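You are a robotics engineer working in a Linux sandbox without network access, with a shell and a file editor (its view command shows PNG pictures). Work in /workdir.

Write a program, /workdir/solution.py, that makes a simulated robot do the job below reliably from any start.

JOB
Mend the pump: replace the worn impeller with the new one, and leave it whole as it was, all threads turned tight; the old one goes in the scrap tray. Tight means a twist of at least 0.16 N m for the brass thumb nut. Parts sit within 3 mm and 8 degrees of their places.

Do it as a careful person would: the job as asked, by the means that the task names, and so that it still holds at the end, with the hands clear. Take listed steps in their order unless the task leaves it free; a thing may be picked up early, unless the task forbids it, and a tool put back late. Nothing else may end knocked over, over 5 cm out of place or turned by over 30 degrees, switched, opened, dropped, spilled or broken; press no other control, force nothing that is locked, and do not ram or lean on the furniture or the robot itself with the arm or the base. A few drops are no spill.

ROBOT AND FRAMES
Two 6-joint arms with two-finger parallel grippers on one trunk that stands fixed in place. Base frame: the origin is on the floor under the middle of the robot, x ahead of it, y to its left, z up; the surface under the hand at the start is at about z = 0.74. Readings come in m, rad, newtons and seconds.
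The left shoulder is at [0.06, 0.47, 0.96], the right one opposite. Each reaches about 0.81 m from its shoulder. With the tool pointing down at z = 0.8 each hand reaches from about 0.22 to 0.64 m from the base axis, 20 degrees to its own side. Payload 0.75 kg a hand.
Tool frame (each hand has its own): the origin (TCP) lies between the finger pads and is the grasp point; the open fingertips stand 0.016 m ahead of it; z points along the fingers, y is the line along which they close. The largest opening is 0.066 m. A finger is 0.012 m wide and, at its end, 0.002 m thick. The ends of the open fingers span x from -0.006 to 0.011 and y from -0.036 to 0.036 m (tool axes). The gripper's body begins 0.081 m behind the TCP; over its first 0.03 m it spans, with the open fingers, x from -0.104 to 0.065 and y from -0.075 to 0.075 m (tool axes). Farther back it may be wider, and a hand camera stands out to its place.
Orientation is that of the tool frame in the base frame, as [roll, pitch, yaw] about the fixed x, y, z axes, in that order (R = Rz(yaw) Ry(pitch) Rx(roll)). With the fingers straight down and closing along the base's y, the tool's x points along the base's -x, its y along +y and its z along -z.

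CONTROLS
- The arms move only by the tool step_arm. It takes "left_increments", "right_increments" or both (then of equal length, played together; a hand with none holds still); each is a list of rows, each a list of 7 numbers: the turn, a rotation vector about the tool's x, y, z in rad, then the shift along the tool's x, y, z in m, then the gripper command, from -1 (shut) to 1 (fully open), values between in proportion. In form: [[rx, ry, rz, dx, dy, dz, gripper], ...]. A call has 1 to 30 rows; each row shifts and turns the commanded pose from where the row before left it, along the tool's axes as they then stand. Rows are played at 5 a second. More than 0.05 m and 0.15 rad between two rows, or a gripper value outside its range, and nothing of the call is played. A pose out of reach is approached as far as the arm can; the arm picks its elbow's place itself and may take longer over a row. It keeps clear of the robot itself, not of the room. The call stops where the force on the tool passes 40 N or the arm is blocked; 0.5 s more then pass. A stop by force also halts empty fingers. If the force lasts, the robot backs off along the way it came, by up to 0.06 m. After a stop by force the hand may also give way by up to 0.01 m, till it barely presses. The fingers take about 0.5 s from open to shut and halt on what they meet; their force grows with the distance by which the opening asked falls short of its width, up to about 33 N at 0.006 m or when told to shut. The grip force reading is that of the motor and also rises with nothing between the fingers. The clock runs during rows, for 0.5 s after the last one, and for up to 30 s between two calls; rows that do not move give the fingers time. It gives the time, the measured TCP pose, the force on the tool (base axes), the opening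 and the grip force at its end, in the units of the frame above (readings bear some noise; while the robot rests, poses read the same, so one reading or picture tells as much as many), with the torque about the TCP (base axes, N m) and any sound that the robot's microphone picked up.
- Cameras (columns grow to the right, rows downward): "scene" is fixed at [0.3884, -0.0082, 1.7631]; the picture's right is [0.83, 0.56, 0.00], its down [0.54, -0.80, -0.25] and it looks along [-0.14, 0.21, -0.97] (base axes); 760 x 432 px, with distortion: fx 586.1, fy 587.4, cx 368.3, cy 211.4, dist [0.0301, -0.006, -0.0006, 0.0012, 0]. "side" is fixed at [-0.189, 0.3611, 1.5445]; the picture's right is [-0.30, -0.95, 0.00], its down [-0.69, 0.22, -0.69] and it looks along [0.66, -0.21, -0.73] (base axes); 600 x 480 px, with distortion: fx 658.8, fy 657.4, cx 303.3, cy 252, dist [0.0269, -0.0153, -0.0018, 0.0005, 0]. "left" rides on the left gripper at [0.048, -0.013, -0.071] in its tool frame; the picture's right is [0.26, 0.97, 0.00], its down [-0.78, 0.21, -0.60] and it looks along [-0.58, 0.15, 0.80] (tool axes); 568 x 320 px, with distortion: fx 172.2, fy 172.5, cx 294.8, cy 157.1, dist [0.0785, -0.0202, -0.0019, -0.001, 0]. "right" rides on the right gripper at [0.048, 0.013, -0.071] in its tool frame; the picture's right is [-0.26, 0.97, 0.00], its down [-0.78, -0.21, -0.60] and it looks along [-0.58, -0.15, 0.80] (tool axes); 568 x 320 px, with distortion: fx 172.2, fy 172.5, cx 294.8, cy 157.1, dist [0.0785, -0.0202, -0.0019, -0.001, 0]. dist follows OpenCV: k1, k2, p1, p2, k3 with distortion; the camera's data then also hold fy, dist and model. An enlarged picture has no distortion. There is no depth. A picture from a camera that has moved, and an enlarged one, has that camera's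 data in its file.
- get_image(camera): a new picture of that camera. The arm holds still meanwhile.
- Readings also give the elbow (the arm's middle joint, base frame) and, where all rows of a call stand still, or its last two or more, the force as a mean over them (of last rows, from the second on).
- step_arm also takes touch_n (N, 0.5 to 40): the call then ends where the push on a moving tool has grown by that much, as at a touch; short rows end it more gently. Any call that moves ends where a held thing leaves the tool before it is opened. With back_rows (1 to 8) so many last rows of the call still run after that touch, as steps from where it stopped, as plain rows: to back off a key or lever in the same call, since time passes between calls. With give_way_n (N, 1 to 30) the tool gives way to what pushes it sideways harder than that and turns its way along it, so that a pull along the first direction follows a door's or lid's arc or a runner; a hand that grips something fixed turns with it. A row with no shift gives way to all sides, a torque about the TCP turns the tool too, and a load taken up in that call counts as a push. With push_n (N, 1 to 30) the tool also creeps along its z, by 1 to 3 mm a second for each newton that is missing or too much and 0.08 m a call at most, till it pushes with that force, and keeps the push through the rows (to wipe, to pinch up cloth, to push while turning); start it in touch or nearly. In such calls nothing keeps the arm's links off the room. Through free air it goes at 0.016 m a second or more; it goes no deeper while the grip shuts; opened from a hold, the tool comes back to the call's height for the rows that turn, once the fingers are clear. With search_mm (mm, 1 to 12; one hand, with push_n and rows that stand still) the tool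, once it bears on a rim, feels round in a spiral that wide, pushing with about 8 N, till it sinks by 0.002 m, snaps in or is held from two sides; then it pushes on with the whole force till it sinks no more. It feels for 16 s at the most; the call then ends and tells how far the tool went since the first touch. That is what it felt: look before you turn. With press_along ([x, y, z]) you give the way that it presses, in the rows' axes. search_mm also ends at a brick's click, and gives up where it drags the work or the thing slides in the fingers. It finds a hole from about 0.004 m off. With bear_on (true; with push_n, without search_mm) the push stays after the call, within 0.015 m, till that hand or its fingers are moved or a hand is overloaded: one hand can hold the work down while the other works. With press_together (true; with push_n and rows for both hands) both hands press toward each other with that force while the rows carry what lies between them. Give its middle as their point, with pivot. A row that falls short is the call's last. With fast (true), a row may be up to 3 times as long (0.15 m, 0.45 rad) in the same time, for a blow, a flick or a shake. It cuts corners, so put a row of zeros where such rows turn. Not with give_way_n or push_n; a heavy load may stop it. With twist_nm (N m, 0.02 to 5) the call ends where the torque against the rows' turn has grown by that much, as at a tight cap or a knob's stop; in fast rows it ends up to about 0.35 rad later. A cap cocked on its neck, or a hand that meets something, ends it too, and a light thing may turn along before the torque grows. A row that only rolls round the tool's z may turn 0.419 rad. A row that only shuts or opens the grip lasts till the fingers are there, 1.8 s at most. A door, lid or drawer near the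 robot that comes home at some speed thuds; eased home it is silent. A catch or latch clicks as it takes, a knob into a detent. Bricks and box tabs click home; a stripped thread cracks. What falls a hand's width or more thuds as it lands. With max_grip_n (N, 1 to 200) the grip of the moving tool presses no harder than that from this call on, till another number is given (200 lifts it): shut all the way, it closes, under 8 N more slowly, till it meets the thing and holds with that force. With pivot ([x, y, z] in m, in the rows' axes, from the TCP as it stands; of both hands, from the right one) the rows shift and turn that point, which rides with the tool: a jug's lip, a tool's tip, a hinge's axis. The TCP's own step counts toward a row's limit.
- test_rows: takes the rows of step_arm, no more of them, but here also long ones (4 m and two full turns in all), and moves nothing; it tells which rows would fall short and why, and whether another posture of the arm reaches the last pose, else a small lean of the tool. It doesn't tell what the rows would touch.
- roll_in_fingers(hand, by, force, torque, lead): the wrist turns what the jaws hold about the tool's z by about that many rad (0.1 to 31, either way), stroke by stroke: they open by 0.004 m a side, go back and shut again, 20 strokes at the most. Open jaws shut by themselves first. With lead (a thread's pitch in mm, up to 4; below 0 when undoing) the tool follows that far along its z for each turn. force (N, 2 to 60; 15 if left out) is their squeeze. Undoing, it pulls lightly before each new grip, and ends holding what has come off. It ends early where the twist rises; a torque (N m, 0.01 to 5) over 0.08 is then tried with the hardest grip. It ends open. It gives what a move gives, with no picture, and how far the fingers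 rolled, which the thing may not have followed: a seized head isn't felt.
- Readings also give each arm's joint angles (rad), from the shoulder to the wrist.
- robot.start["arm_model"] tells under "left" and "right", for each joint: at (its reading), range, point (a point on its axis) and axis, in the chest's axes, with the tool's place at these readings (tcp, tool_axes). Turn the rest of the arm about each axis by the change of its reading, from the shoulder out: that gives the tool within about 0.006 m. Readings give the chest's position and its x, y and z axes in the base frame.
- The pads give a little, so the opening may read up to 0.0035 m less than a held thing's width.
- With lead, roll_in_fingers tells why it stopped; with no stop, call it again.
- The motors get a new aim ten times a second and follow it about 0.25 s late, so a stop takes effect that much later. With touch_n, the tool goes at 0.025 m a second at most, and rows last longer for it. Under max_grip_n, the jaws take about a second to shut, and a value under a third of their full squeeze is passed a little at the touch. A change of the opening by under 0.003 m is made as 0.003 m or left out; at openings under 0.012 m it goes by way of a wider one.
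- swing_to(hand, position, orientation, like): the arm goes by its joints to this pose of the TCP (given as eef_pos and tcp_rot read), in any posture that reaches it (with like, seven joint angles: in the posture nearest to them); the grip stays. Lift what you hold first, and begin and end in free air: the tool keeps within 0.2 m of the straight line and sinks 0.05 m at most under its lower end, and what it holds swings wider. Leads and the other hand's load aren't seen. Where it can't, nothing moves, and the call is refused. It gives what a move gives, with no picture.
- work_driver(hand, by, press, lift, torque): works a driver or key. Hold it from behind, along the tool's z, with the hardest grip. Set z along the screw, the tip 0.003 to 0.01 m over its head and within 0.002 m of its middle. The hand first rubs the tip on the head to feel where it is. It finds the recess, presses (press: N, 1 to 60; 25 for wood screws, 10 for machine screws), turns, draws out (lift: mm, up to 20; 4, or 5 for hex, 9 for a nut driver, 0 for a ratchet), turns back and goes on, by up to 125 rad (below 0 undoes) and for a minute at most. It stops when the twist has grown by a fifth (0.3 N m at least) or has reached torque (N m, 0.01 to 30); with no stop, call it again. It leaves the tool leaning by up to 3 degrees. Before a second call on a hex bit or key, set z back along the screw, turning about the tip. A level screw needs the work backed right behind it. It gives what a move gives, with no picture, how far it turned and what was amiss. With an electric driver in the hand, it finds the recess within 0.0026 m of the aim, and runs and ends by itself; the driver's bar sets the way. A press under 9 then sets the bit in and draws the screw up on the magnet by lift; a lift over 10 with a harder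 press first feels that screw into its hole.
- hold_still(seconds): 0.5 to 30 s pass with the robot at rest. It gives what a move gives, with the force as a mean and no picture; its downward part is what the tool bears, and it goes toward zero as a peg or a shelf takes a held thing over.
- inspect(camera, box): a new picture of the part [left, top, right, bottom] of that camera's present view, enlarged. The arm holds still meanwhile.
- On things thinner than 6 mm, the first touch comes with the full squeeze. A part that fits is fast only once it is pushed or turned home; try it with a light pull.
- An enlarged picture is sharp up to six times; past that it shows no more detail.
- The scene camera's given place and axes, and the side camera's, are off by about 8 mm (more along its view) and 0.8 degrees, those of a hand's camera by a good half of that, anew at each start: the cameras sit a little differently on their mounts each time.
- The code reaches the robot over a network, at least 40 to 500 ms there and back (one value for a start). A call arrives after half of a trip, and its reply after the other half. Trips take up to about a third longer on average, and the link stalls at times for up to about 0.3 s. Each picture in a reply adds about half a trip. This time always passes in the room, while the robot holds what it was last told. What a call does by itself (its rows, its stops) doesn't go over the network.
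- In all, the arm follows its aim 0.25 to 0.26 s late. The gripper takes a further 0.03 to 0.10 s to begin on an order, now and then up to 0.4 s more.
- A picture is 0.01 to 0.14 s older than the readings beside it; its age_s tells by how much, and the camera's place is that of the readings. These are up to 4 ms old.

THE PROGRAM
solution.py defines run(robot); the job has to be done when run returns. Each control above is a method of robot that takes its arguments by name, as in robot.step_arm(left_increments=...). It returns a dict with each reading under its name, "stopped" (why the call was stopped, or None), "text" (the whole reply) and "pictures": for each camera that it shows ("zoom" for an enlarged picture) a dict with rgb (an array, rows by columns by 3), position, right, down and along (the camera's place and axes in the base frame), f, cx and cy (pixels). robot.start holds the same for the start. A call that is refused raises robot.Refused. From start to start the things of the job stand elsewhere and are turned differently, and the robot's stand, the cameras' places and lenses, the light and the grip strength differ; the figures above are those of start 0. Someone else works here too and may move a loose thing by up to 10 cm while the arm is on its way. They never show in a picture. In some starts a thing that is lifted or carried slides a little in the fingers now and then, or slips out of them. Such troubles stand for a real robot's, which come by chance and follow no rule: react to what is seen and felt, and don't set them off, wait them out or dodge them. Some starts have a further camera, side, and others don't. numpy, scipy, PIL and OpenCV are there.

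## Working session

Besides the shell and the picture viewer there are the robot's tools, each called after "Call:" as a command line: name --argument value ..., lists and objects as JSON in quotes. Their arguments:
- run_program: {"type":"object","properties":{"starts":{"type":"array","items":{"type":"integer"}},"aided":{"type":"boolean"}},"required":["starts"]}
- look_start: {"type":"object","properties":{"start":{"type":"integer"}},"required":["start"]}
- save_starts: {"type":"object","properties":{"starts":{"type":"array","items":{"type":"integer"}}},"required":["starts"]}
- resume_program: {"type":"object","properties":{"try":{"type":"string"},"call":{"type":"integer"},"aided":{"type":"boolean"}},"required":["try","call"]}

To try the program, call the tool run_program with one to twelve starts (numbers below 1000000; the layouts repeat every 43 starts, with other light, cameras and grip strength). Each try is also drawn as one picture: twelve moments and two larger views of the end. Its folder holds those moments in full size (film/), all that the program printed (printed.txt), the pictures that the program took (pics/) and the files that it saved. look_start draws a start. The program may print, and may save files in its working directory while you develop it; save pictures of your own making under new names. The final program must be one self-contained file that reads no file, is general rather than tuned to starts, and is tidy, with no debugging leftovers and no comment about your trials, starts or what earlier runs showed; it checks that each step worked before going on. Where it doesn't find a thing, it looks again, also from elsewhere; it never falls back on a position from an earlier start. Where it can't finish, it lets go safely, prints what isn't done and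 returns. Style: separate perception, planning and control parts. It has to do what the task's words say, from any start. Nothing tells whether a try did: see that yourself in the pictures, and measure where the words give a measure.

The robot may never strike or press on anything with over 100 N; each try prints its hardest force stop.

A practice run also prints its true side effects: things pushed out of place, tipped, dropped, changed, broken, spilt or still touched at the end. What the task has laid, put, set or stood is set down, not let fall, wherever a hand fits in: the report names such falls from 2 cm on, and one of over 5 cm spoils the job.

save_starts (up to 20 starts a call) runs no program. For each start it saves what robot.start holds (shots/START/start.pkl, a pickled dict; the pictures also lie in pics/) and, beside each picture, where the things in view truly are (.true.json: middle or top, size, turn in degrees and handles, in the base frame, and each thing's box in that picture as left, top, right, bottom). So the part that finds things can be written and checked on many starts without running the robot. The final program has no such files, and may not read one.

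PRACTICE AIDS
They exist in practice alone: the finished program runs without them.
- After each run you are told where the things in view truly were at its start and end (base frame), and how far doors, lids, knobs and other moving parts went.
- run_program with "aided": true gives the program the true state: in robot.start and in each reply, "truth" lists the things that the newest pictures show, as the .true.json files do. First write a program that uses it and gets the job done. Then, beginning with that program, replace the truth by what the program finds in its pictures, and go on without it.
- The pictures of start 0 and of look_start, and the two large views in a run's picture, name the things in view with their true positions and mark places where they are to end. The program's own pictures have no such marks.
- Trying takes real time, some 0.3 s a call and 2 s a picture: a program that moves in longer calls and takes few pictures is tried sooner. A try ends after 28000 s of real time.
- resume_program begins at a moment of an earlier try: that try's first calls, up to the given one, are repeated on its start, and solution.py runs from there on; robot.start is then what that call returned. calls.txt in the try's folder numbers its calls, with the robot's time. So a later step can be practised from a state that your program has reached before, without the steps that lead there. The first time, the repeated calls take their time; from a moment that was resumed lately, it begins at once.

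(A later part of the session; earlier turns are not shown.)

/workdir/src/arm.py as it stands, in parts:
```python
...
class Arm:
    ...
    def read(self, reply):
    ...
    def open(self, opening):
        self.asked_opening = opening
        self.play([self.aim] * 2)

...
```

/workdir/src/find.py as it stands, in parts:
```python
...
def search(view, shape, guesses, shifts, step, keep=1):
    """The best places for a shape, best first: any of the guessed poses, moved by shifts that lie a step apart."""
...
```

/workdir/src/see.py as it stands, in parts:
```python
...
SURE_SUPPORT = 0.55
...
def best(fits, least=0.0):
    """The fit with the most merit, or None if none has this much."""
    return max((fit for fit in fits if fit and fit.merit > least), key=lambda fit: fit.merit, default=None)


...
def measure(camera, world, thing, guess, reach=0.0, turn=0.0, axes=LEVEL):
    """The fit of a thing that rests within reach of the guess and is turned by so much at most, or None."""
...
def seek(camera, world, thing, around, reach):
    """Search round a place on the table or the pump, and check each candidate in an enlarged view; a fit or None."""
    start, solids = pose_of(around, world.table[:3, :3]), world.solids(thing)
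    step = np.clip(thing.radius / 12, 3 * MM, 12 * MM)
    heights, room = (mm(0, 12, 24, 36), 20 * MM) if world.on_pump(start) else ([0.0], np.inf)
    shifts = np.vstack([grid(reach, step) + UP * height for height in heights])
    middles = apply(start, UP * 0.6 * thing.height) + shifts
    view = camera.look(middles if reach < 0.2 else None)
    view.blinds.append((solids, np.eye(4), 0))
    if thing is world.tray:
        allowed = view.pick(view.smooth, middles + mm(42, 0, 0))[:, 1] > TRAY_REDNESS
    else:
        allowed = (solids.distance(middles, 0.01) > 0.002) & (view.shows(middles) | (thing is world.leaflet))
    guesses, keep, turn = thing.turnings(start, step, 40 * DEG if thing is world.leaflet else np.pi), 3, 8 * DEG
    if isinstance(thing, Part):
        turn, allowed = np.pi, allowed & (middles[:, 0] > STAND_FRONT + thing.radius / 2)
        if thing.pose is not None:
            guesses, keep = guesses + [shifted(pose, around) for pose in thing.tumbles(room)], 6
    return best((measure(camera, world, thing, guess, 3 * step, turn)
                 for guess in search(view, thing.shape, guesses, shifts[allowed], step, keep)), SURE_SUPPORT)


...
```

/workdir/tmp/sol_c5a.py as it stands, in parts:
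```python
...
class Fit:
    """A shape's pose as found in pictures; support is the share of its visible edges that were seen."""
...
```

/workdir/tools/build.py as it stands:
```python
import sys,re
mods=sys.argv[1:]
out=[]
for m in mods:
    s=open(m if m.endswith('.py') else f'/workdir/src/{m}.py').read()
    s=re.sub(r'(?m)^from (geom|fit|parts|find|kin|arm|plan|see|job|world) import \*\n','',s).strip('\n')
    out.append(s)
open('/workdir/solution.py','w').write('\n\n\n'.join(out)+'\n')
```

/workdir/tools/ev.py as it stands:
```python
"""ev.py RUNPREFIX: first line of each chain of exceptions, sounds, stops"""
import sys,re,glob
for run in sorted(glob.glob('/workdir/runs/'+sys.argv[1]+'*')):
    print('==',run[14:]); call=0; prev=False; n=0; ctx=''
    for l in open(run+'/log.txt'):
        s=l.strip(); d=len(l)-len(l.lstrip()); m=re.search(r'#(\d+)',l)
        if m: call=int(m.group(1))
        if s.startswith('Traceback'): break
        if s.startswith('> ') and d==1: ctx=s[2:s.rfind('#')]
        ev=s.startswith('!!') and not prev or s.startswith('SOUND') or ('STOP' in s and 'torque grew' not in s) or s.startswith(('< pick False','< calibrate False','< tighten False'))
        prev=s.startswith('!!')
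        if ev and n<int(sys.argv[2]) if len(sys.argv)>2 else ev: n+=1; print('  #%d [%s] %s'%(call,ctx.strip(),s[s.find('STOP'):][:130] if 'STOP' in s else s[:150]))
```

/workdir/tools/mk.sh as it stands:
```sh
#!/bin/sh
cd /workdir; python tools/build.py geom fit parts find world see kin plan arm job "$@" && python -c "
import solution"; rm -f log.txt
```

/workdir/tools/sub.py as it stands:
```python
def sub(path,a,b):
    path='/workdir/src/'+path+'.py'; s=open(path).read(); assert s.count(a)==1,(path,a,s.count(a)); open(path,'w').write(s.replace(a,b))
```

View /workdir/tmp/v.png

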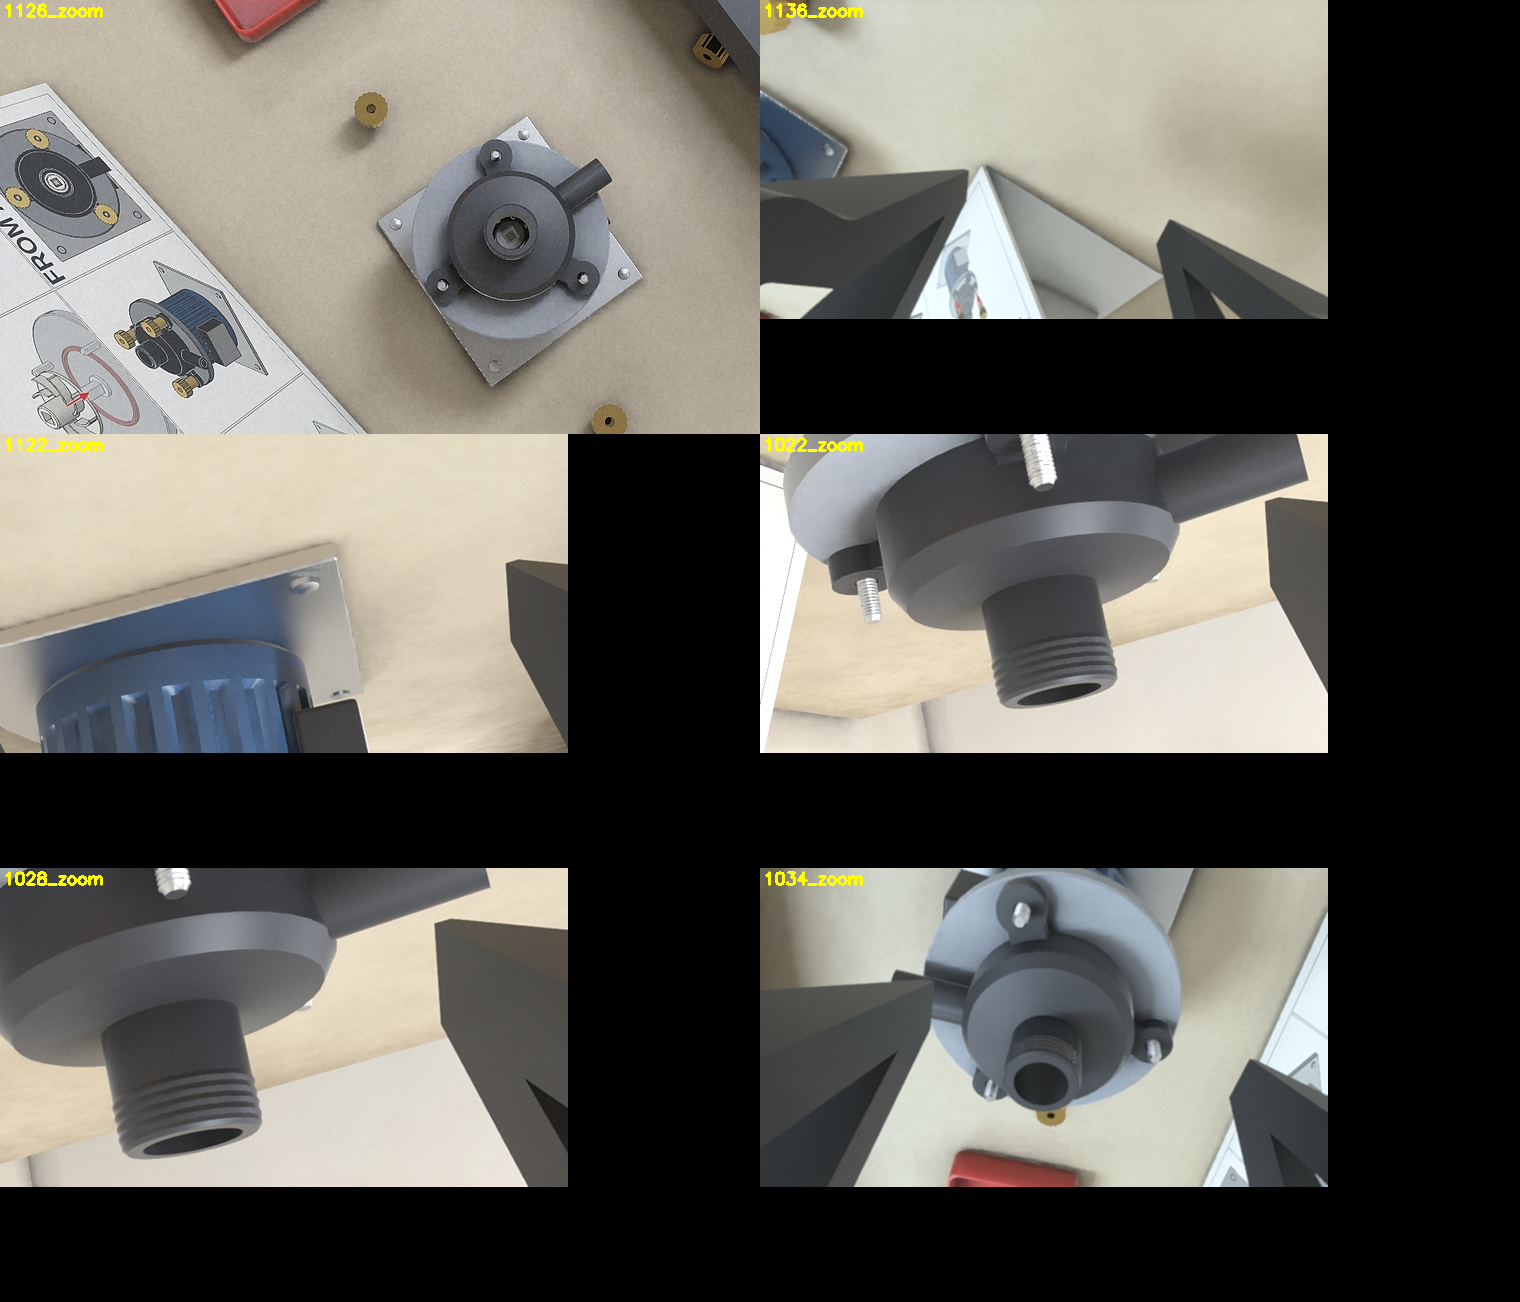

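```bash
cd /workdir && ls runs | sed 's/_start.*//' | uniq -c | tail -12; for b in 026 027 028 029 031; do python tools/ev.py $b 3 | awk '/^==/{h=$0;next}{if(h){print h;h=""};print}' | cut -c1-150; done
```

```text
     12 020
      1 021
      1 022
      4 023
      1 024
     12 025
     12 026
     12 027
      1 028
     12 029
     12 030
     12 031
== 026_start13
  #892 [bring  left nut] STOP stopped in row 24 (left hand): the held thing left the tool; the commanded pose is now the measured one
  #892 [bring  left nut] SOUND heard: thud
  #892 [bring  left nut] !! travel Mishap the left nut left the fingers
== 026_start21
  #1580 [screw_on  right nut] !! pick Mishap the right nut did not come along
== 026_start29
  #819 [pick  cover Carry(1.797 left [-1.1 1.8 57.8 y-60 t150.0] 0.0315 True None)] !! locate Mishap the cover is not where it was
  #843 [pick  cover Carry(2.01 left [-1.1 1.8 57.8 y-60 t150.0] 0.0315 True None)] STOP stopped in row 5 (left hand): the held thing left the tool; th
  #843 [pick  cover Carry(2.01 left [-1.1 1.8 57.8 y-60 t150.0] 0.0315 True None)] !! pick Mishap the cover left the fingers
== 026_start4
  #926 [deliver  Carry(0.7859 left [-0.1 0.2 57.7 y-60 t160.0] 0.0315 True None)] !! slide_on Mishap the cover does not slide on
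  #945 [pick  cover Carry(1.185 left [-0.2 0.1 57.7 y-30 t160.0] 0.0315 True None)] < pick False 4s
== 026_start43
  #872 [bring  left nut] !! locate Mishap the left nut is not where it was
  #889 [bring  left nut] < pick False
  #894 [bring  left nut] !! locate Mishap the left nut is not where it was
== 027_start19
  #998 [bring  left nut] !! locate Mishap the left nut is not where it was
== 027_start23
  #697 [pick  new impeller Carry(1.607 left [-0.3 1.1 34.8 y-75 t155.0] 0.0176 True None)] !! locate Mishap the new impeller is not where it was
== 027_start25
  #1002 [bring  right nut] STOP stopped in row 5 (left hand): the held thing left the tool; the commanded pose is now the measured one
  #1002 [bring  right nut] !! travel Mishap the right nut left the fingers
  #1065 [bring  right nut] STOP stopped in row 6 (left hand): the held thing left the tool; the commanded pose is now the measured one
== 027_start27
  #142 [unscrew  far nut] STOP stopped in row 5 (right hand): the arm was blocked (hand on something outside); the commanded pose is now the measured 
  #142 [unscrew  far nut] !! swing_open Mishap stopped in row 5 (right hand): the arm was blocked (hand on something outside); the commanded pose is n
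== 027_start30
  #866 [bring  left nut] !! locate Mishap the left nut is not where it was
== 027_start33
  #421 [bring  left nut True] STOP stopped in row 4 (left hand): the held thing left the tool; the commanded pose is now the measured one
  #421 [bring  left nut True] !! pick Mishap the left nut left the fingers
== 029_start34
  #713 [deliver  Carry(7.408 left [-0.1 0.2 57.7 y-60 t160.0] 0.0315 False [458.9 319.6 740.0 y45 t0.0])] SOUND DROP cover from [436. 102. 898.] r 106
  #713 [deliver  Carry(7.408 left [-0.1 0.2 57.7 y-60 t160.0] 0.0315 False [458.9 319.6 740.0 y45 t0.0])] !! set_down Mishap dropped
  #849 [seek right  cover [ 0.561 -0.115  0.74 ] 0.15] !! find Impasse the cover is not to be found
== 029_start35
  #52 [calibrate  left] < calibrate False 3s
  #82 [unscrew  far nut] !! reach Impasse the far nut is out of reach
== 029_start36
  #400 [bring  left nut True] SOUND DROP left nut from [310. 183. 790.] r 152 [([0.295, 0.091, 0.756], 0), ([0.302, 0.168, 0.756], 0), ([0.407, 0.053,
  #400 [bring  left nut True] !! set_down Mishap dropped
  #602 [deliver  Carry(5.624 left [1.2 -1.2 57.0 y-45 t170.0] 0.0315 False [404.9 361.3 740.0 y30 t0.0])] SOUND DROP cover from [453. 185. 903.] r 72 
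== 029_start37
  #242 [bring  far nut True] SOUND DROP far nut from [354.  57. 925.] r 74 [([0.385, 0.068, 0.861], 0), ([0.407, 0.147, 0.868], 0), ([0.407, 0.053, 0.
  #242 [bring  far nut True] !! set_down Mishap dropped
  #469 [unscrew  right nut] SOUND heard: thud
== 029_start38
  #350 [bring  far nut True] SOUND DROP far nut from [515. 163. 777.] r 183 [([0.512, 0.134, 0.756], 0), ([0.357, 0.097, 0.868], 0), ([0.357, 0.003, 0
  #350 [bring  far nut True] !! set_down Mishap dropped
  #690 [bring  right nut True] SOUND heard: thud, thud
== 029_start39
  #241 [bring  far nut True] SOUND heard: thud
  #242 [bring  far nut True] SOUND DROP far nut from [427. 126. 851.] r 95 [([0.532, 0.201, 0.75], 78), ([0.357, 0.097, 0.868], 0), ([0.357, 0.003, 0.
  #242 [bring  far nut True] !! set_down Mishap dropped
== 029_start40
  #514 [deliver  Carry(6.181 left [1.8 -1.8 56.5 y-45 t175.0] 0.0315 False [552.0 377.4 740.0 y30 t0.0])] SOUND DROP cover from [468. 185. 891.] r 122
  #514 [deliver  Carry(6.181 left [1.8 -1.8 56.5 y-45 t175.0] 0.0315 False [552.0 377.4 740.0 y30 t0.0])] !! set_down Mishap dropped
  #622 [seek right  cover [ 0.594 -0.03   0.74 ] 0.15] !! find Impasse the cover is not to be found
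== 029_start41
  #814 [deliver  Carry(2.558 right [-1.1 -1.8 34.8 y60 t150.0] 0.0176 True None)] SOUND DROP worn impeller from [ 452. -185.  851.] r 231 [([0.458, -0
  #814 [deliver  Carry(2.558 right [-1.1 -1.8 34.8 y60 t150.0] 0.0176 True None)] !! lay_in_tray Mishap dropped
  #969 [deliver  Carry(0.6225 left [0.5 -0.5 57.4 y-45 t165.0] 0.0315 True None)] SOUND DROP cover from [328. 242. 832.] r 217 [([0.338, 0.247, 0.768]
== 029_start42
  #344 [bring  left nut True] SOUND heard: thud
  #345 [bring  left nut True] SOUND DROP left nut from [307. 203. 827.] r 115 [([0.292, -0.04, 0.756], 0), ([0.322, 0.186, 0.756], 0), ([0.357, 0.053,
  #345 [bring  left nut True] !! set_down Mishap dropped
== 029_start44
  #219 [bring  far nut True] STOP stopped in row 5 (left hand): the held thing left the tool; the commanded pose is now the measured one
  #219 [bring  far nut True] !! pick Mishap the far nut left the fingers
  #414 [bring  left nut True] SOUND DROP left nut from [371. 205. 877.] r 54 [([0.308, 0.3, 0.756], 0), ([0.385, 0.21, 0.853], 73), ([0.357, 0.103, 0.
== 029_start46
  #270 [bring  far nut True] SOUND heard: thud
  #271 [bring  far nut True] SOUND DROP far nut from [447. -72. 868.] r 75 [([0.523, -0.259, 0.75], 78), ([0.357, -0.003, 0.868], 0), ([0.357, -0.097,
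  #271 [bring  far nut True] !! set_down Mishap dropped
== 029_start49
  #419 [bring  left nut True] SOUND DROP left nut from [348. 112. 885.] r 54 [([0.295, 0.153, 0.756], 0), ([0.278, 0.31, 0.75], 78), ([0.407, 0.053, 0
  #419 [bring  left nut True] !! set_down Mishap dropped
  #653 [deliver  Carry(6.495 left [1.2 -1.2 57.0 y-45 t170.0] 0.0315 False [426.1 405.3 740.0 y30 t0.0])] SOUND DROP cover from [435. 196. 898.] r 93 
== 031_start55
  #1031 [bring  left nut] STOP stopped in row 5 (left hand): the held thing left the tool; the commanded pose is now the measured one
  #1031 [bring  left nut] !! travel Mishap the left nut left the fingers
== 031_start56
  #609 [pick  worn impeller Carry(3.784e-07 right [-1.7 3.0 32.8 y120 t180.0] 0.0176 True None)] !! locate Mishap the worn impeller is not where it wa
== 031_start57
  #803 [pick  worn impeller Carry(2.703 right [-1.1 -1.8 34.8 y60 t150.0] 0.0176 True None)] !! pick Mishap the worn impeller did not come along
== 031_start58
  #884 [bring  far nut] STOP stopped in row 6 (left hand): the held thing left the tool; the commanded pose is now the measured one
  #884 [bring  far nut] SOUND heard: thud
  #884 [bring  far nut] !! travel Mishap the far nut left the fingers
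```

```bash
cd /workdir && python - <<'E'
import glob,re,collections
cov=collections.defaultdict(list)
for b in ('025','026','027','031'):
    for r in glob.glob(f'runs/{b}_start*'):
        s=int(r.split('start')[1]); t=open(r+'/printed.txt').read()
        cov[s%43].append(f"{b}:{s}{'' if 'mended' in t else '!'}")
for l in range(43): print(l,cov[l],end=' | ')
E
cat tools/sub.py; grep -n "seek" runs/031_start56/log.txt | head; python tools/lg.py 031_start56 609 640 | head -60
```

```text
0 ['025:43!', '026:0', '026:43'] | 1 ['025:1!'] | 2 ['026:2'] | 3 ['025:3!'] | 4 ['025:4!', '026:4'] | 5 ['025:48!', '026:5'] | 6 ['025:6!'] | 7 [] | 8 ['025:8!', '026:8'] | 9 [] | 10 ['025:10!', '031:53'] | 11 ['026:11', '031:54'] | 12 ['026:12', '031:55'] | 13 ['025:13!', '026:13', '031:56'] | 14 ['031:57'] | 15 ['026:15', '031:58!'] | 16 ['027:16', '031:59'] | 17 ['025:17!', '031:60'] | 18 ['031:61'] | 19 ['027:19', '031:62'] | 20 ['031:63'] | 21 ['025:21!', '026:21', '031:64'] | 22 ['027:22'] | 23 ['027:23'] | 24 ['027:24'] | 25 ['027:25'] | 26 ['027:26'] | 27 ['027:27'] | 28 ['027:28'] | 29 ['025:29!', '026:29'] | 30 ['027:30'] | 31 [] | 32 ['027:32'] | 33 ['027:33'] | 34 [] | 35 [] | 36 [] | 37 [] | 38 [] | 39 [] | 40 [] | 41 [] | 42 [] | def sub(path,a,b):
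    path='/workdir/src/'+path+'.py'; s=open(path).read(); assert s.count(a)==1,(path,a,s.count(a)); open(path,'w').write(s.replace(a,b))
13: > seek scene  leaflet [0.44  0.145 0.74 ] 0.5 #9
17: < seek 0.82 [730.4 48.1 740.0 y8 t0.2] 4s
18: > seek scene  scrap tray [0.44  0.145 0.74 ] 0.5 #13
22: < seek 0.73 [449.2 -155.3 740.0 y0 t0.1] 
23: > seek scene  new impeller [0.44  0.145 0.74 ] 0.5 #17
28: < seek 0.80 [534.0 391.7 741.3 y-25 t0.1] 11s
1063: > seek scene  worn impeller [ 0.305 -0.041  0.74 ] 0.15 #616
1076: < seek 0.76 [379.9 20.6 744.2 y25 t0.3] 17s
2319:  > seek scene  scrap tray [ 0.45  -0.154  0.74 ] 0.15 #1559
2323:  < seek 0.73 [449.3 -155.2 740.0 y-0 t0.1] 
  > locate  right worn impeller 0.018 3.142 #609
   fit 338 imp sup 0.03 n 613 m 0.05 bore 0.06 [317.3 -36.0 742.8 y-83 t0.0] moved [-1.  -0.7  2.7 -0.  -0.  -1.2]
   !! locate Mishap the worn impeller is not where it was
  !! pick Mishap the worn impeller is not where it was
 !! bring Mishap the worn impeller is not where it was
> back_off  #610
> find  worn impeller #613
 > stow  #613
  > travel  right [276.7 -508.2 1060.0 y-10 t180.0] #613
 > seek scene  worn impeller [ 0.305 -0.041  0.74 ] 0.15 #616
  fit 339 imp sup 0.73 n 298 m 0.73 bore nan [383.0 23.0 764.5 y20 t174.7] moved [ 0.2 -0.2 -3.5  5.2 -0.9 -3.6]
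  fit 340 imp sup 0.75 n 296 m 0.75 bore nan [382.3 22.4 760.6 y-32 t174.9] moved [-0.7 -0.5 -3.9 -0.2  0.2 -7.2]
  fit 341 imp sup 0.76 n 714 m 0.76 bore 0.92 [379.9 20.6 744.2 y25 t0.3] moved [ 0.   0.5  4.2  0.1 -0.3  2.7]
  fit 342 imp sup 0.74 n 714 m 0.74 bore 0.39 [380.4 21.0 746.6 y70 t0.7] moved [ 0.5  0.4  2.4  0.1 -0.3  0.1]
  fit 343 imp sup 0.55 n 301 m 0.55 bore nan [382.6 23.2 762.5 y-161 t144.5] moved [ 0.7 -0.5 -3.6 -0.7 -9.   2.1]
  fit 344 imp sup 0.58 n 296 m 0.58 bore nan [382.2 22.7 758.8 y155 t145.2] moved [-0.4 -0.5 -3.8  0.1 -0.7  1.1]
  fit 345 imp sup 0.70 n 297 m 0.70 bore nan [383.6 23.6 764.4 y-120 t149.5] moved [ 0.3  1.  -1.7 11.1 -7.6 -5.8]
  fit 346 imp sup 0.71 n 297 m 0.71 bore nan [383.4 23.4 763.4 y-166 t149.9] moved [-0.2 -0.2 -1.   0.4 -0.3 -0.6]
  fit 347 imp sup 0.49 n 679 m 0.49 bore 0.58 [384.9 24.2 750.4 y-66 t21.3] moved [-3.3 -0.6 -1.9 -1.7  4.4 -0.6]
  fit 348 imp sup 0.51 n 683 m 0.51 bore 0.45 [383.4 22.3 743.9 y-24 t20.8] moved [-1.5 -1.8 -6.5  0.3  0.8 -2.7]
  fit 349 imp sup 0.57 n 711 m 0.57 bore 0.35 [380.7 21.3 751.0 y-64 t26.5] moved [ 0.1 -0.3 -1.2 -1.1 -0.2  1.2]
  fit 350 imp sup 0.57 n 712 m 0.57 bore 0.28 [380.5 21.1 749.8 y-19 t26.3] moved [-0.2 -0.2 -1.2 -0.2 -0.4  0.5]
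 < seek 0.76 [379.9 20.6 744.2 y25 t0.3] 17s
 > second_look  worn impeller [379.9 20.6 744.2 y25 t0.0] #623
  > travel  left [340.7 43.2 852.3 y-30 t171.0] 0.025 #623
  fit 351 imp sup 0.73 n 662 m 0.73 bore 0.89 [379.4 20.3 740.4 y25 t0.1] moved [ 1.  -0.3 -0.8  0.1 -0.1  0.1]
  fit 352 imp sup 0.71 n 662 m 0.71 bore 0.34 [379.3 20.3 740.4 y70 t0.1] moved [-0.  0.  0.  0.  0.  0.]
 < second_look 0.73 [379.4 20.3 740.4 y25 t0.1]
< find None 19s
> bring  worn impeller #628
 > carry  worn impeller False #628
 < carry Carry(0.9526 right [-0.1 -0.2 34.7 y60 t160.0] 0.0176 True None)
 > pick  worn impeller Carry(0.9526 right [-0.1 -0.2 34.7 y60 t160.0] 0.0176 True None) #628
  > travel  right [379.3 20.0 820.1 y85 t160.0] #629
   > stow  #629
    > travel  left [276.7 508.2 1060.0 y10 t180.0] #629
  > locate  right worn impeller 0.018 3.142 #634
   fit 353 imp sup 0.77 n 642 m 0.77 bore 0.90 [379.9 19.9 740.6 y25 t0.1] moved [ 0.5 -0.3  0.2  0.1  0.  -0.1]
   fit 354 imp sup 0.74 n 642 m 0.74 bore 0.33 [379.9 19.9 740.6 y70 t0.0] moved [-0.  -0.   0.  -0.1  0.  -0. ]
  > come_down  right worn impeller [-0.1 -0.2 34.7 y60 t160.0] #635
```

```bash
cd /workdir && python - <<'E'
import sys; sys.path.insert(0,'tools')
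from sub import sub
sub('see','''    return best((measure(camera, world, thing, guess, 3 * step, turn)
                 for guess in search(view, thing.shape, guesses, shifts[allowed], step, keep)), SURE_SUPPORT)
''','''    fits = [measure(camera, world, thing, guess, 3 * step, turn)
            for guess in search(view, thing.shape, guesses, shifts[allowed], step, keep)]
    # A pose that shows few edges is more easily matched by chance.
    return max((fit for fit in fits if fit and fit.merit > SURE_SUPPORT),
               key=lambda fit: (fit.merit - Fit.CHANCE) * fit.count ** 0.25, default=None)
''')
E
tools/mk.sh tools/debug.py
```

```text
(no output)
```

Call:
run_program --starts '[74,77,78,79,80,81,82,83,84,85,93,95]'

```text
start 74: the program ran to its end; ended at 3176 s after 1682 calls; force stops 0; side effects: none; picture: runs/032_start74/film.png
truly, at the start (base frame, m): new impeller middle [0.529, 0.446, 0.754], turned 41.0 degrees; black pump cover middle [0.474, 0.15, 0.872], turned -90.0 degrees; brass thumb nut middle [0.531, 0.15, 0.868], turned -90.0 degrees; brass thumb nut middle [0.457, 0.197, 0.868], turned -90.0 degrees; brass thumb nut middle [0.457, 0.103, 0.868], turned -90.0 degrees; worn impeller middle [0.479, 0.15, 0.861], turned -90.0 degrees; pump scrap top [0.489, -0.15, 0.744], turned -90.0 degrees; scrap tray middle [0.489, -0.15, 0.757], turned -90.0 degrees
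truly, at the end (base frame, m): new impeller middle [0.479, 0.15, 0.861], turned 89.0 degrees; black pump cover middle [0.474, 0.149, 0.872], turned -90.0 degrees; brass thumb nut middle [0.531, 0.15, 0.868], turned 107.0 degrees; brass thumb nut middle [0.457, 0.197, 0.868], turned -129.0 degrees; brass thumb nut middle [0.457, 0.103, 0.868], turned -145.0 degrees; worn impeller middle [0.49, -0.149, 0.758], turned 180.0 degrees; pump scrap top [0.489, -0.15, 0.744], turned -90.0 degrees
The pump is mended, and the worn impeller lies in the scrap tray.
calls 1682 cpu 225

start 77: the program ran to its end; ended at 3566 s after 1689 calls; force stops 0; side effects: none; picture: runs/032_start77/film.png
truly, at the start (base frame, m): new impeller middle [0.349, 0.167, 0.754], turned 148.0 degrees; black pump cover middle [0.374, 0.0, 0.872], turned -90.0 degrees; brass thumb nut middle [0.431, 0.0, 0.868], turned -90.0 degrees; brass thumb nut middle [0.357, 0.047, 0.868], turned -90.0 degrees; brass thumb nut middle [0.357, -0.047, 0.868], turned -90.0 degrees; worn impeller middle [0.379, 0.0, 0.861], turned -90.0 degrees; pump scrap top [0.389, -0.3, 0.744], turned -90.0 degrees; spa pump leaflet middle [0.67, 0.106, 0.873], turned -111.0 degrees; scrap tray middle [0.389, -0.3, 0.757], turned -90.0 degrees
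truly, at the end (base frame, m): new impeller middle [0.379, 0.0, 0.861], turned -180.0 degrees; black pump cover middle [0.374, -0.001, 0.872], turned -90.0 degrees; brass thumb nut middle [0.431, 0.0, 0.868], turned 66.0 degrees; brass thumb nut middle [0.357, 0.047, 0.868], turned -145.0 degrees; brass thumb nut middle [0.357, -0.047, 0.868], turned -156.0 degrees; worn impeller middle [0.392, -0.297, 0.758], turned -91.0 degrees; pump scrap top [0.389, -0.3, 0.744], turned -90.0 degrees; scrap tray middle [0.389, -0.3, 0.757], turned -90.0 degrees
The pump is mended, and the worn impeller lies in the scrap tray.
calls 1689 cpu 178

start 78: the program ran to its end; ended at 3331 s after 1481 calls; force stops 0; side effects: none; picture: runs/032_start78/film.png
truly, at the start (base frame, m): new impeller middle [0.447, 0.262, 0.754], turned 72.0 degrees; black pump cover middle [0.374, 0.15, 0.872], turned -90.0 degrees; brass thumb nut middle [0.431, 0.15, 0.868], turned -90.0 degrees; brass thumb nut middle [0.357, 0.197, 0.868], turned -90.0 degrees; brass thumb nut middle [0.357, 0.103, 0.868], turned -90.0 degrees; worn impeller middle [0.379, 0.15, 0.861], turned -90.0 degrees; pump scrap top [0.389, -0.15, 0.744], turned -90.0 degrees; scrap tray middle [0.389, -0.15, 0.757], turned -90.0 degrees
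truly, at the end (base frame, m): new impeller middle [0.379, 0.15, 0.861], turned 90.0 degrees; black pump cover middle [0.374, 0.149, 0.872], turned -90.0 degrees; brass thumb nut middle [0.431, 0.15, 0.868], turned -128.0 degrees; brass thumb nut middle [0.357, 0.197, 0.868], turned -154.0 degrees; brass thumb nut middle [0.357, 0.103, 0.868], turned -130.0 degrees; worn impeller middle [0.391, -0.146, 0.758], turned -61.0 degrees; pump scrap top [0.389, -0.15, 0.744], turned -90.0 degrees
The pump is mended, and the worn impeller lies in the scrap tray.
calls 1481 cpu 245

start 79: the program ran to its end; ended at 3280 s after 1621 calls; force stops 0; side effects: none; picture: runs/032_start79/film.png
truly, at the start (base frame, m): new impeller middle [0.55, 0.228, 0.754], turned 173.0 degrees; black pump cover middle [0.424, 0.1, 0.872], turned -90.0 degrees; brass thumb nut middle [0.481, 0.1, 0.868], turned -90.0 degrees; brass thumb nut middle [0.407, 0.147, 0.868], turned -90.0 degrees; brass thumb nut middle [0.407, 0.053, 0.868], turned -90.0 degrees; worn impeller middle [0.429, 0.1, 0.861], turned -90.0 degrees; pump scrap top [0.439, -0.2, 0.744], turned -90.0 degrees; scrap tray middle [0.439, -0.2, 0.757], turned -90.0 degrees
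truly, at the end (base frame, m): new impeller middle [0.429, 0.1, 0.861], turned 179.0 degrees; black pump cover middle [0.425, 0.1, 0.872], turned -90.0 degrees; brass thumb nut middle [0.481, 0.1, 0.868], turned 151.0 degrees; brass thumb nut middle [0.407, 0.147, 0.868], turned -140.0 degrees; brass thumb nut middle [0.407, 0.053, 0.868], turned -162.0 degrees; worn impeller middle [0.442, -0.198, 0.758], turned -165.0 degrees; pump scrap top [0.439, -0.2, 0.744], turned -90.0 degrees
The pump is mended, and the worn impeller lies in the scrap tray.
calls 1621 cpu 173

start 80: the program ran to its end; ended at 3529 s after 1757 calls; force stops 0; side effects: none; picture: runs/032_start80/film.png
truly, at the start (base frame, m): new impeller middle [0.538, 0.25, 0.754], turned -179.0 degrees; black pump cover middle [0.424, 0.1, 0.872], turned -90.0 degrees; brass thumb nut middle [0.481, 0.1, 0.868], turned -90.0 degrees; brass thumb nut middle [0.407, 0.147, 0.868], turned -90.0 degrees; brass thumb nut middle [0.407, 0.053, 0.868], turned -90.0 degrees; worn impeller middle [0.429, 0.1, 0.861], turned -90.0 degrees; pump scrap top [0.439, -0.2, 0.744], turned -90.0 degrees; scrap tray middle [0.439, -0.2, 0.757], turned -90.0 degrees
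truly, at the end (base frame, m): new impeller middle [0.429, 0.099, 0.861], turned -180.0 degrees; black pump cover middle [0.425, 0.099, 0.872], turned -90.0 degrees; brass thumb nut middle [0.481, 0.1, 0.868], turned 78.0 degrees; brass thumb nut middle [0.407, 0.147, 0.868], turned 172.0 degrees; brass thumb nut middle [0.407, 0.053, 0.868], turned 139.0 degrees; worn impeller middle [0.442, -0.195, 0.758], turned -61.0 degrees; pump scrap top [0.439, -0.2, 0.744], turned -90.0 degrees
The pump is mended, and the worn impeller lies in the scrap tray.
calls 1757 cpu 275

start 81: the program ran to its end; ended at 3274 s after 1718 calls; force stops 0; side effects: none; picture: runs/032_start81/film.png
truly, at the start (base frame, m): new impeller middle [0.353, 0.224, 0.754], turned 126.0 degrees; black pump cover middle [0.374, 0.05, 0.872], turned -90.0 degrees; brass thumb nut middle [0.431, 0.05, 0.868], turned -90.0 degrees; brass thumb nut middle [0.357, 0.097, 0.868], turned -90.0 degrees; brass thumb nut middle [0.357, 0.003, 0.868], turned -90.0 degrees; worn impeller middle [0.379, 0.05, 0.861], turned -90.0 degrees; pump scrap top [0.389, -0.25, 0.744], turned -90.0 degrees; scrap tray middle [0.389, -0.25, 0.757], turned -90.0 degrees; spa pump leaflet middle [0.689, 0.018, 0.873], turned -96.0 degrees
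truly, at the end (base frame, m): new impeller middle [0.379, 0.05, 0.861], turned 90.0 degrees; black pump cover middle [0.375, 0.049, 0.872], turned -90.0 degrees; brass thumb nut middle [0.431, 0.05, 0.868], turned 156.0 degrees; brass thumb nut middle [0.357, 0.097, 0.868], turned -114.0 degrees; brass thumb nut middle [0.357, 0.003, 0.868], turned 139.0 degrees; worn impeller middle [0.393, -0.25, 0.758], turned -166.0 degrees; pump scrap top [0.389, -0.25, 0.744], turned -90.0 degrees; scrap tray middle [0.389, -0.25, 0.757], turned -90.0 degrees
The pump is mended, and the worn impeller lies in the scrap tray.
calls 1718 cpu 172

start 82: the program ran to its end; ended at 3038 s after 1482 calls; force stops 0; side effects: none; picture: runs/032_start82/film.png
truly, at the start (base frame, m): new impeller middle [0.351, 0.183, 0.754], turned 92.0 degrees; black pump cover middle [0.374, 0.05, 0.872], turned -90.0 degrees; brass thumb nut middle [0.431, 0.05, 0.868], turned -90.0 degrees; brass thumb nut middle [0.357, 0.097, 0.868], turned -90.0 degrees; brass thumb nut middle [0.357, 0.003, 0.868], turned -90.0 degrees; worn impeller middle [0.379, 0.05, 0.861], turned -90.0 degrees; pump scrap top [0.389, -0.25, 0.744], turned -90.0 degrees; scrap tray middle [0.389, -0.25, 0.757], turned -90.0 degrees
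truly, at the end (base frame, m): new impeller middle [0.379, 0.049, 0.861], turned 89.0 degrees; black pump cover middle [0.375, 0.049, 0.872], turned -90.0 degrees; brass thumb nut middle [0.431, 0.05, 0.868], turned 136.0 degrees; brass thumb nut middle [0.357, 0.097, 0.868], turned -130.0 degrees; brass thumb nut middle [0.357, 0.003, 0.868], turned 78.0 degrees; worn impeller middle [0.392, -0.249, 0.758], turned -166.0 degrees; pump scrap top [0.389, -0.25, 0.744], turned -90.0 degrees; scrap tray middle [0.389, -0.25, 0.757], turned -90.0 degrees
The pump is mended, and the worn impeller lies in the scrap tray.
calls 1482 cpu 183

start 83: the program ran to its end; ended at 3250 s after 1473 calls; force stops 0; side effects: none; picture: runs/032_start83/film.png
truly, at the start (base frame, m): new impeller middle [0.315, 0.25, 0.754], turned 71.0 degrees; black pump cover middle [0.374, 0.1, 0.872], turned -90.0 degrees; brass thumb nut middle [0.431, 0.1, 0.868], turned -90.0 degrees; brass thumb nut middle [0.357, 0.147, 0.868], turned -90.0 degrees; brass thumb nut middle [0.357, 0.053, 0.868], turned -90.0 degrees; worn impeller middle [0.379, 0.1, 0.861], turned -90.0 degrees; pump scrap top [0.389, -0.2, 0.744], turned -90.0 degrees; scrap tray middle [0.389, -0.2, 0.757], turned -90.0 degrees; spa pump leaflet middle [0.586, -0.022, 0.873], turned -93.0 degrees
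truly, at the end (base frame, m): new impeller middle [0.379, 0.1, 0.861], turned 89.0 degrees; black pump cover middle [0.374, 0.1, 0.872], turned -90.0 degrees; brass thumb nut middle [0.431, 0.1, 0.868], turned -143.0 degrees; brass thumb nut middle [0.357, 0.147, 0.868], turned -128.0 degrees; brass thumb nut middle [0.357, 0.053, 0.868], turned -146.0 degrees; worn impeller middle [0.392, -0.198, 0.758], turned -165.0 degrees; pump scrap top [0.389, -0.2, 0.744], turned -90.0 degrees
The pump is mended, and the worn impeller lies in the scrap tray.
calls 1473 cpu 247

start 84: the program ran to its end; ended at 3617 s after 2044 calls; force stops 0; side effects: none; picture: runs/032_start84/film.png
truly, at the start (base frame, m): new impeller middle [0.495, 0.218, 0.754], turned -81.0 degrees; black pump cover middle [0.424, 0.05, 0.872], turned -90.0 degrees; brass thumb nut middle [0.481, 0.05, 0.868], turned -90.0 degrees; brass thumb nut middle [0.407, 0.097, 0.868], turned -90.0 degrees; brass thumb nut middle [0.407, 0.003, 0.868], turned -90.0 degrees; worn impeller middle [0.429, 0.05, 0.861], turned -90.0 degrees; pump scrap top [0.439, -0.25, 0.744], turned -90.0 degrees; scrap tray middle [0.439, -0.25, 0.757], turned -90.0 degrees
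truly, at the end (base frame, m): new impeller middle [0.429, 0.05, 0.861], turned -90.0 degrees; black pump cover middle [0.424, 0.049, 0.872], turned -90.0 degrees; brass thumb nut middle [0.481, 0.05, 0.868], turned 96.0 degrees; brass thumb nut middle [0.407, 0.097, 0.868], turned -159.0 degrees; brass thumb nut middle [0.407, 0.003, 0.868], turned 139.0 degrees; worn impeller middle [0.446, -0.246, 0.758], turned -149.0 degrees; pump scrap top [0.439, -0.25, 0.744], turned -90.0 degrees; scrap tray middle [0.439, -0.25, 0.757], turned -90.0 degrees
The pump is mended, and the worn impeller lies in the scrap tray.
calls 2044 cpu 179

start 85: the program ran to its end; ended at 2979 s after 1549 calls; force stops 0; side effects: none; picture: runs/032_start85/film.png
truly, at the start (base frame, m): new impeller middle [0.361, 0.266, 0.754], turned 128.0 degrees; black pump cover middle [0.374, 0.1, 0.872], turned -90.0 degrees; brass thumb nut middle [0.431, 0.1, 0.868], turned -90.0 degrees; brass thumb nut middle [0.357, 0.147, 0.868], turned -90.0 degrees; brass thumb nut middle [0.357, 0.053, 0.868], turned -90.0 degrees; worn impeller middle [0.379, 0.1, 0.861], turned -90.0 degrees; pump scrap top [0.389, -0.2, 0.744], turned -90.0 degrees; scrap tray middle [0.389, -0.2, 0.757], turned -90.0 degrees; spa pump leaflet middle [0.6, 0.034, 0.873], turned -93.0 degrees
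truly, at the end (base frame, m): new impeller middle [0.379, 0.099, 0.861], turned 90.0 degrees; black pump cover middle [0.375, 0.099, 0.872], turned -90.0 degrees; brass thumb nut middle [0.431, 0.1, 0.868], turned 64.0 degrees; brass thumb nut middle [0.357, 0.147, 0.868], turned -130.0 degrees; brass thumb nut middle [0.357, 0.053, 0.868], turned -131.0 degrees; worn impeller middle [0.394, -0.197, 0.758], turned -150.0 degrees; pump scrap top [0.389, -0.2, 0.744], turned -90.0 degrees
The pump is mended, and the worn impeller lies in the scrap tray.
calls 1549 cpu 173

start 93: the program ran to its end; ended at 3430 s after 1423 calls; force stops 0; side effects: none; picture: runs/032_start93/film.png
truly, at the start (base frame, m): new impeller middle [0.43, 0.262, 0.754], turned -102.0 degrees; black pump cover middle [0.374, 0.1, 0.872], turned -90.0 degrees; brass thumb nut middle [0.431, 0.1, 0.868], turned -90.0 degrees; brass thumb nut middle [0.357, 0.147, 0.868], turned -90.0 degrees; brass thumb nut middle [0.357, 0.053, 0.868], turned -90.0 degrees; worn impeller middle [0.379, 0.1, 0.861], turned -90.0 degrees; pump scrap top [0.389, -0.2, 0.744], turned -90.0 degrees; scrap tray middle [0.389, -0.2, 0.757], turned -90.0 degrees; spa pump leaflet middle [0.664, 0.045, 0.873], turned -87.0 degrees
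truly, at the end (base frame, m): new impeller middle [0.379, 0.1, 0.861], turned -90.0 degrees; black pump cover middle [0.374, 0.099, 0.872], turned -90.0 degrees; brass thumb nut middle [0.431, 0.1, 0.868], turned -117.0 degrees; brass thumb nut middle [0.357, 0.147, 0.868], turned -157.0 degrees; brass thumb nut middle [0.357, 0.053, 0.868], turned 151.0 degrees; worn impeller middle [0.392, -0.198, 0.758], turned -165.0 degrees; pump scrap top [0.389, -0.2, 0.744], turned -90.0 degrees
The pump is mended, and the worn impeller lies in the scrap tray.
calls 1423 cpu 167

start 95: the program ran to its end; ended at 3482 s after 1654 calls; force stops 0; side effects: none; picture: runs/032_start95/film.png
truly, at the start (base frame, m): new impeller middle [0.435, 0.16, 0.754], turned 78.0 degrees; black pump cover middle [0.374, 0.0, 0.872], turned -90.0 degrees; brass thumb nut middle [0.431, 0.0, 0.868], turned -90.0 degrees; brass thumb nut middle [0.357, 0.047, 0.868], turned -90.0 degrees; brass thumb nut middle [0.357, -0.047, 0.868], turned -90.0 degrees; worn impeller middle [0.379, 0.0, 0.861], turned -90.0 degrees; pump scrap top [0.389, -0.3, 0.744], turned -90.0 degrees; scrap tray middle [0.389, -0.3, 0.757], turned -90.0 degrees
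truly, at the end (base frame, m): new impeller middle [0.379, 0.0, 0.861], turned 89.0 degrees; black pump cover middle [0.374, -0.001, 0.872], turned -90.0 degrees; brass thumb nut middle [0.431, 0.0, 0.868], turned 96.0 degrees; brass thumb nut middle [0.357, 0.047, 0.868], turned -147.0 degrees; brass thumb nut middle [0.357, -0.047, 0.868], turned 129.0 degrees; worn impeller middle [0.392, -0.298, 0.758], turned -120.0 degrees; pump scrap top [0.389, -0.3, 0.744], turned -90.0 degrees; scrap tray middle [0.389, -0.3, 0.757], turned -90.0 degrees
The pump is mended, and the worn impeller lies in the scrap tray.
calls 1654 cpu 180
```

```bash
cd /workdir; cp -r src old/src_032; python tools/ev.py 032 6 | cut -c1-170; cat tools/tight2.py | head -30; python tools/tight2.py 032 | cut -c1-200 | head -40
```

```text
== 032_start74
  #1121 [bring  left nut] !! locate Mishap the left nut is not where it was
== 032_start77
== 032_start78
  #672 [pick  cover Carry(1.461e-06 left [2.5 -2.5 55.8 y-45 t180.0] 0.0315 True None)] !! locate Mishap the cover is not where it was
== 032_start79
== 032_start80
  #1192 [bring  right nut] STOP stopped in row 11 (left hand): the held thing left the tool; the commanded pose is now the measured one
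  #1192 [bring  right nut] !! travel Mishap the right nut left the fingers
  #1219 [bring  right nut] !! locate Mishap the right nut is not where it was
== 032_start81
== 032_start82
== 032_start83
  #650 [pick  cover Carry(0.04 left [1.8 -1.8 56.5 y-45 t175.0] 0.0315 True None)] !! locate Mishap the cover is not where it was
== 032_start84
== 032_start85
== 032_start93
== 032_start95
"""tight2.py PREFIX: per nut: true turn after run_down's stop, and the peak twists read in the two tightenings"""
import sys,re,glob,numpy as np
allx=[]
for run in sorted(glob.glob('/workdir/runs/'+sys.argv[1]+'*')):
    yaw={}; cur=None; res={}; pos=None; step=''; nut=None; seq=[]; tight=False
    for l in open(run+'/log.txt'):
        s=l.strip(); d=len(l)-len(l.lstrip())
        if s.startswith('truth brass'):
            m=re.match(r'truth .* \((.*), (.*), (.*)\) (\S+)',s); p=np.array([float(m.group(k)) for k in (1,2,3)])
            if abs(p[2]-.868)<.0021:
                key=next((k for k in yaw if np.hypot(*(np.array(k)-p[:2]))<.01),tuple(p[:2])); yaw[key]=float(m.group(4))
        if s.startswith('STEP'):
            if nut and pos is not None:
                key=min(yaw,key=lambda k:np.hypot(*(np.array(k)-pos))) if yaw else None
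                res.setdefault(nut,[]).append((step,yaw.get(key),max([(a+b)/2 for a,b in zip(seq,seq[1:])] or [0])))
            m=re.match(r'STEP \d+ (screw on|tighten|retighten) the (\w+) nut',s); nut=m and m.group(2); step=m and m.group(1); seq=[]
        m=re.match(r'fit \d+ nut .*\[(\S+) (\S+) ',s)
        if m: pos=np.array([float(m.group(1)),float(m.group(2))])/1e3
        m=re.search(r'Tt (\S+) w (\S+)',s)
        if m and float(m.group(2))<26: seq.append(float(m.group(1)))
    out=[]
    for n,v in res.items():
        if len(v)<3: continue
        ts=[int((a[1]-b[1]+180)%360-180) if a[1] is not None else 0 for a,b in zip(v,v[1:])]
        out.append('%s %3d+%2d %.2f %.2f'%(n[0],*ts[:2],v[1][2],v[2][2])); allx.append((sum(ts),max(v[1][2],v[2][2])))
    print('%-12s'%run[14:],' | '.join(out))
print(np.percentile(allx,[0,5,50,95,100],axis=0).T)
032_start74  f   0+ 0 0.36 0.36 | l   0+ 0 0.38 0.38 | r   0+ 0 0.41 0.38
032_start77  f   0+ 0 0.38 0.36 | l   0+ 0 0.41 0.42 | r   0+ 0 0.40 0.39
032_start78  f   0+ 0 0.45 0.46 | l   0+ 0 0.41 0.40 | r   0+ 0 0.40 0.45
032_start79  f   0+ 0 0.38 0.41 | l   0+ 0 0.39 0.42 | r   0+ 0 0.43 0.42
032_start80  f   0+ 0 0.43 0.38 | l   0+ 0 0.40 0.40 | r   0+ 0 0.41 0.42
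032_start81  f   0+ 0 0.38 0.36 | l   0+ 0 0.45 0.41 | r   0+ 0 0.39 0.39
032_start82  f   0+ 0 0.42 0.40 | l   0+ 0 0.39 0.44 | r   0+ 0 0.44 0.40
032_start83  f   0+ 0 0.40 0.40 | l   0+ 0 0.41 0.41 | r   0+ 0 0.39 0.41
032_start84  f   0+ 0 0.29 0.35 | l   0+ 0 0.42 0.45 | r   0+ 0 0.39 0.39
032_start85  f   0+ 0 0.38 0.43 | l   0+ 0 0.38 0.43 | r   0+ 0 0.43 0.48
032_start93  f   0+ 0 0.39 0.40 | l   0+ 0 0.38 0.41 | r   0+ 0 0.41 0.41
032_start95  f   0+ 0 0.36 0.38 | l   0+ 0 0.42 0.43 | r   0+ 0 0.39 0.42
[[0.     0.     0.     0.     0.    ]
 [0.355  0.3725 0.4125 0.455  0.48  ]]
```

```bash
cd /workdir && tools/mk.sh tools/debug.py tmp/stress.py
```

```text
(no output)
```

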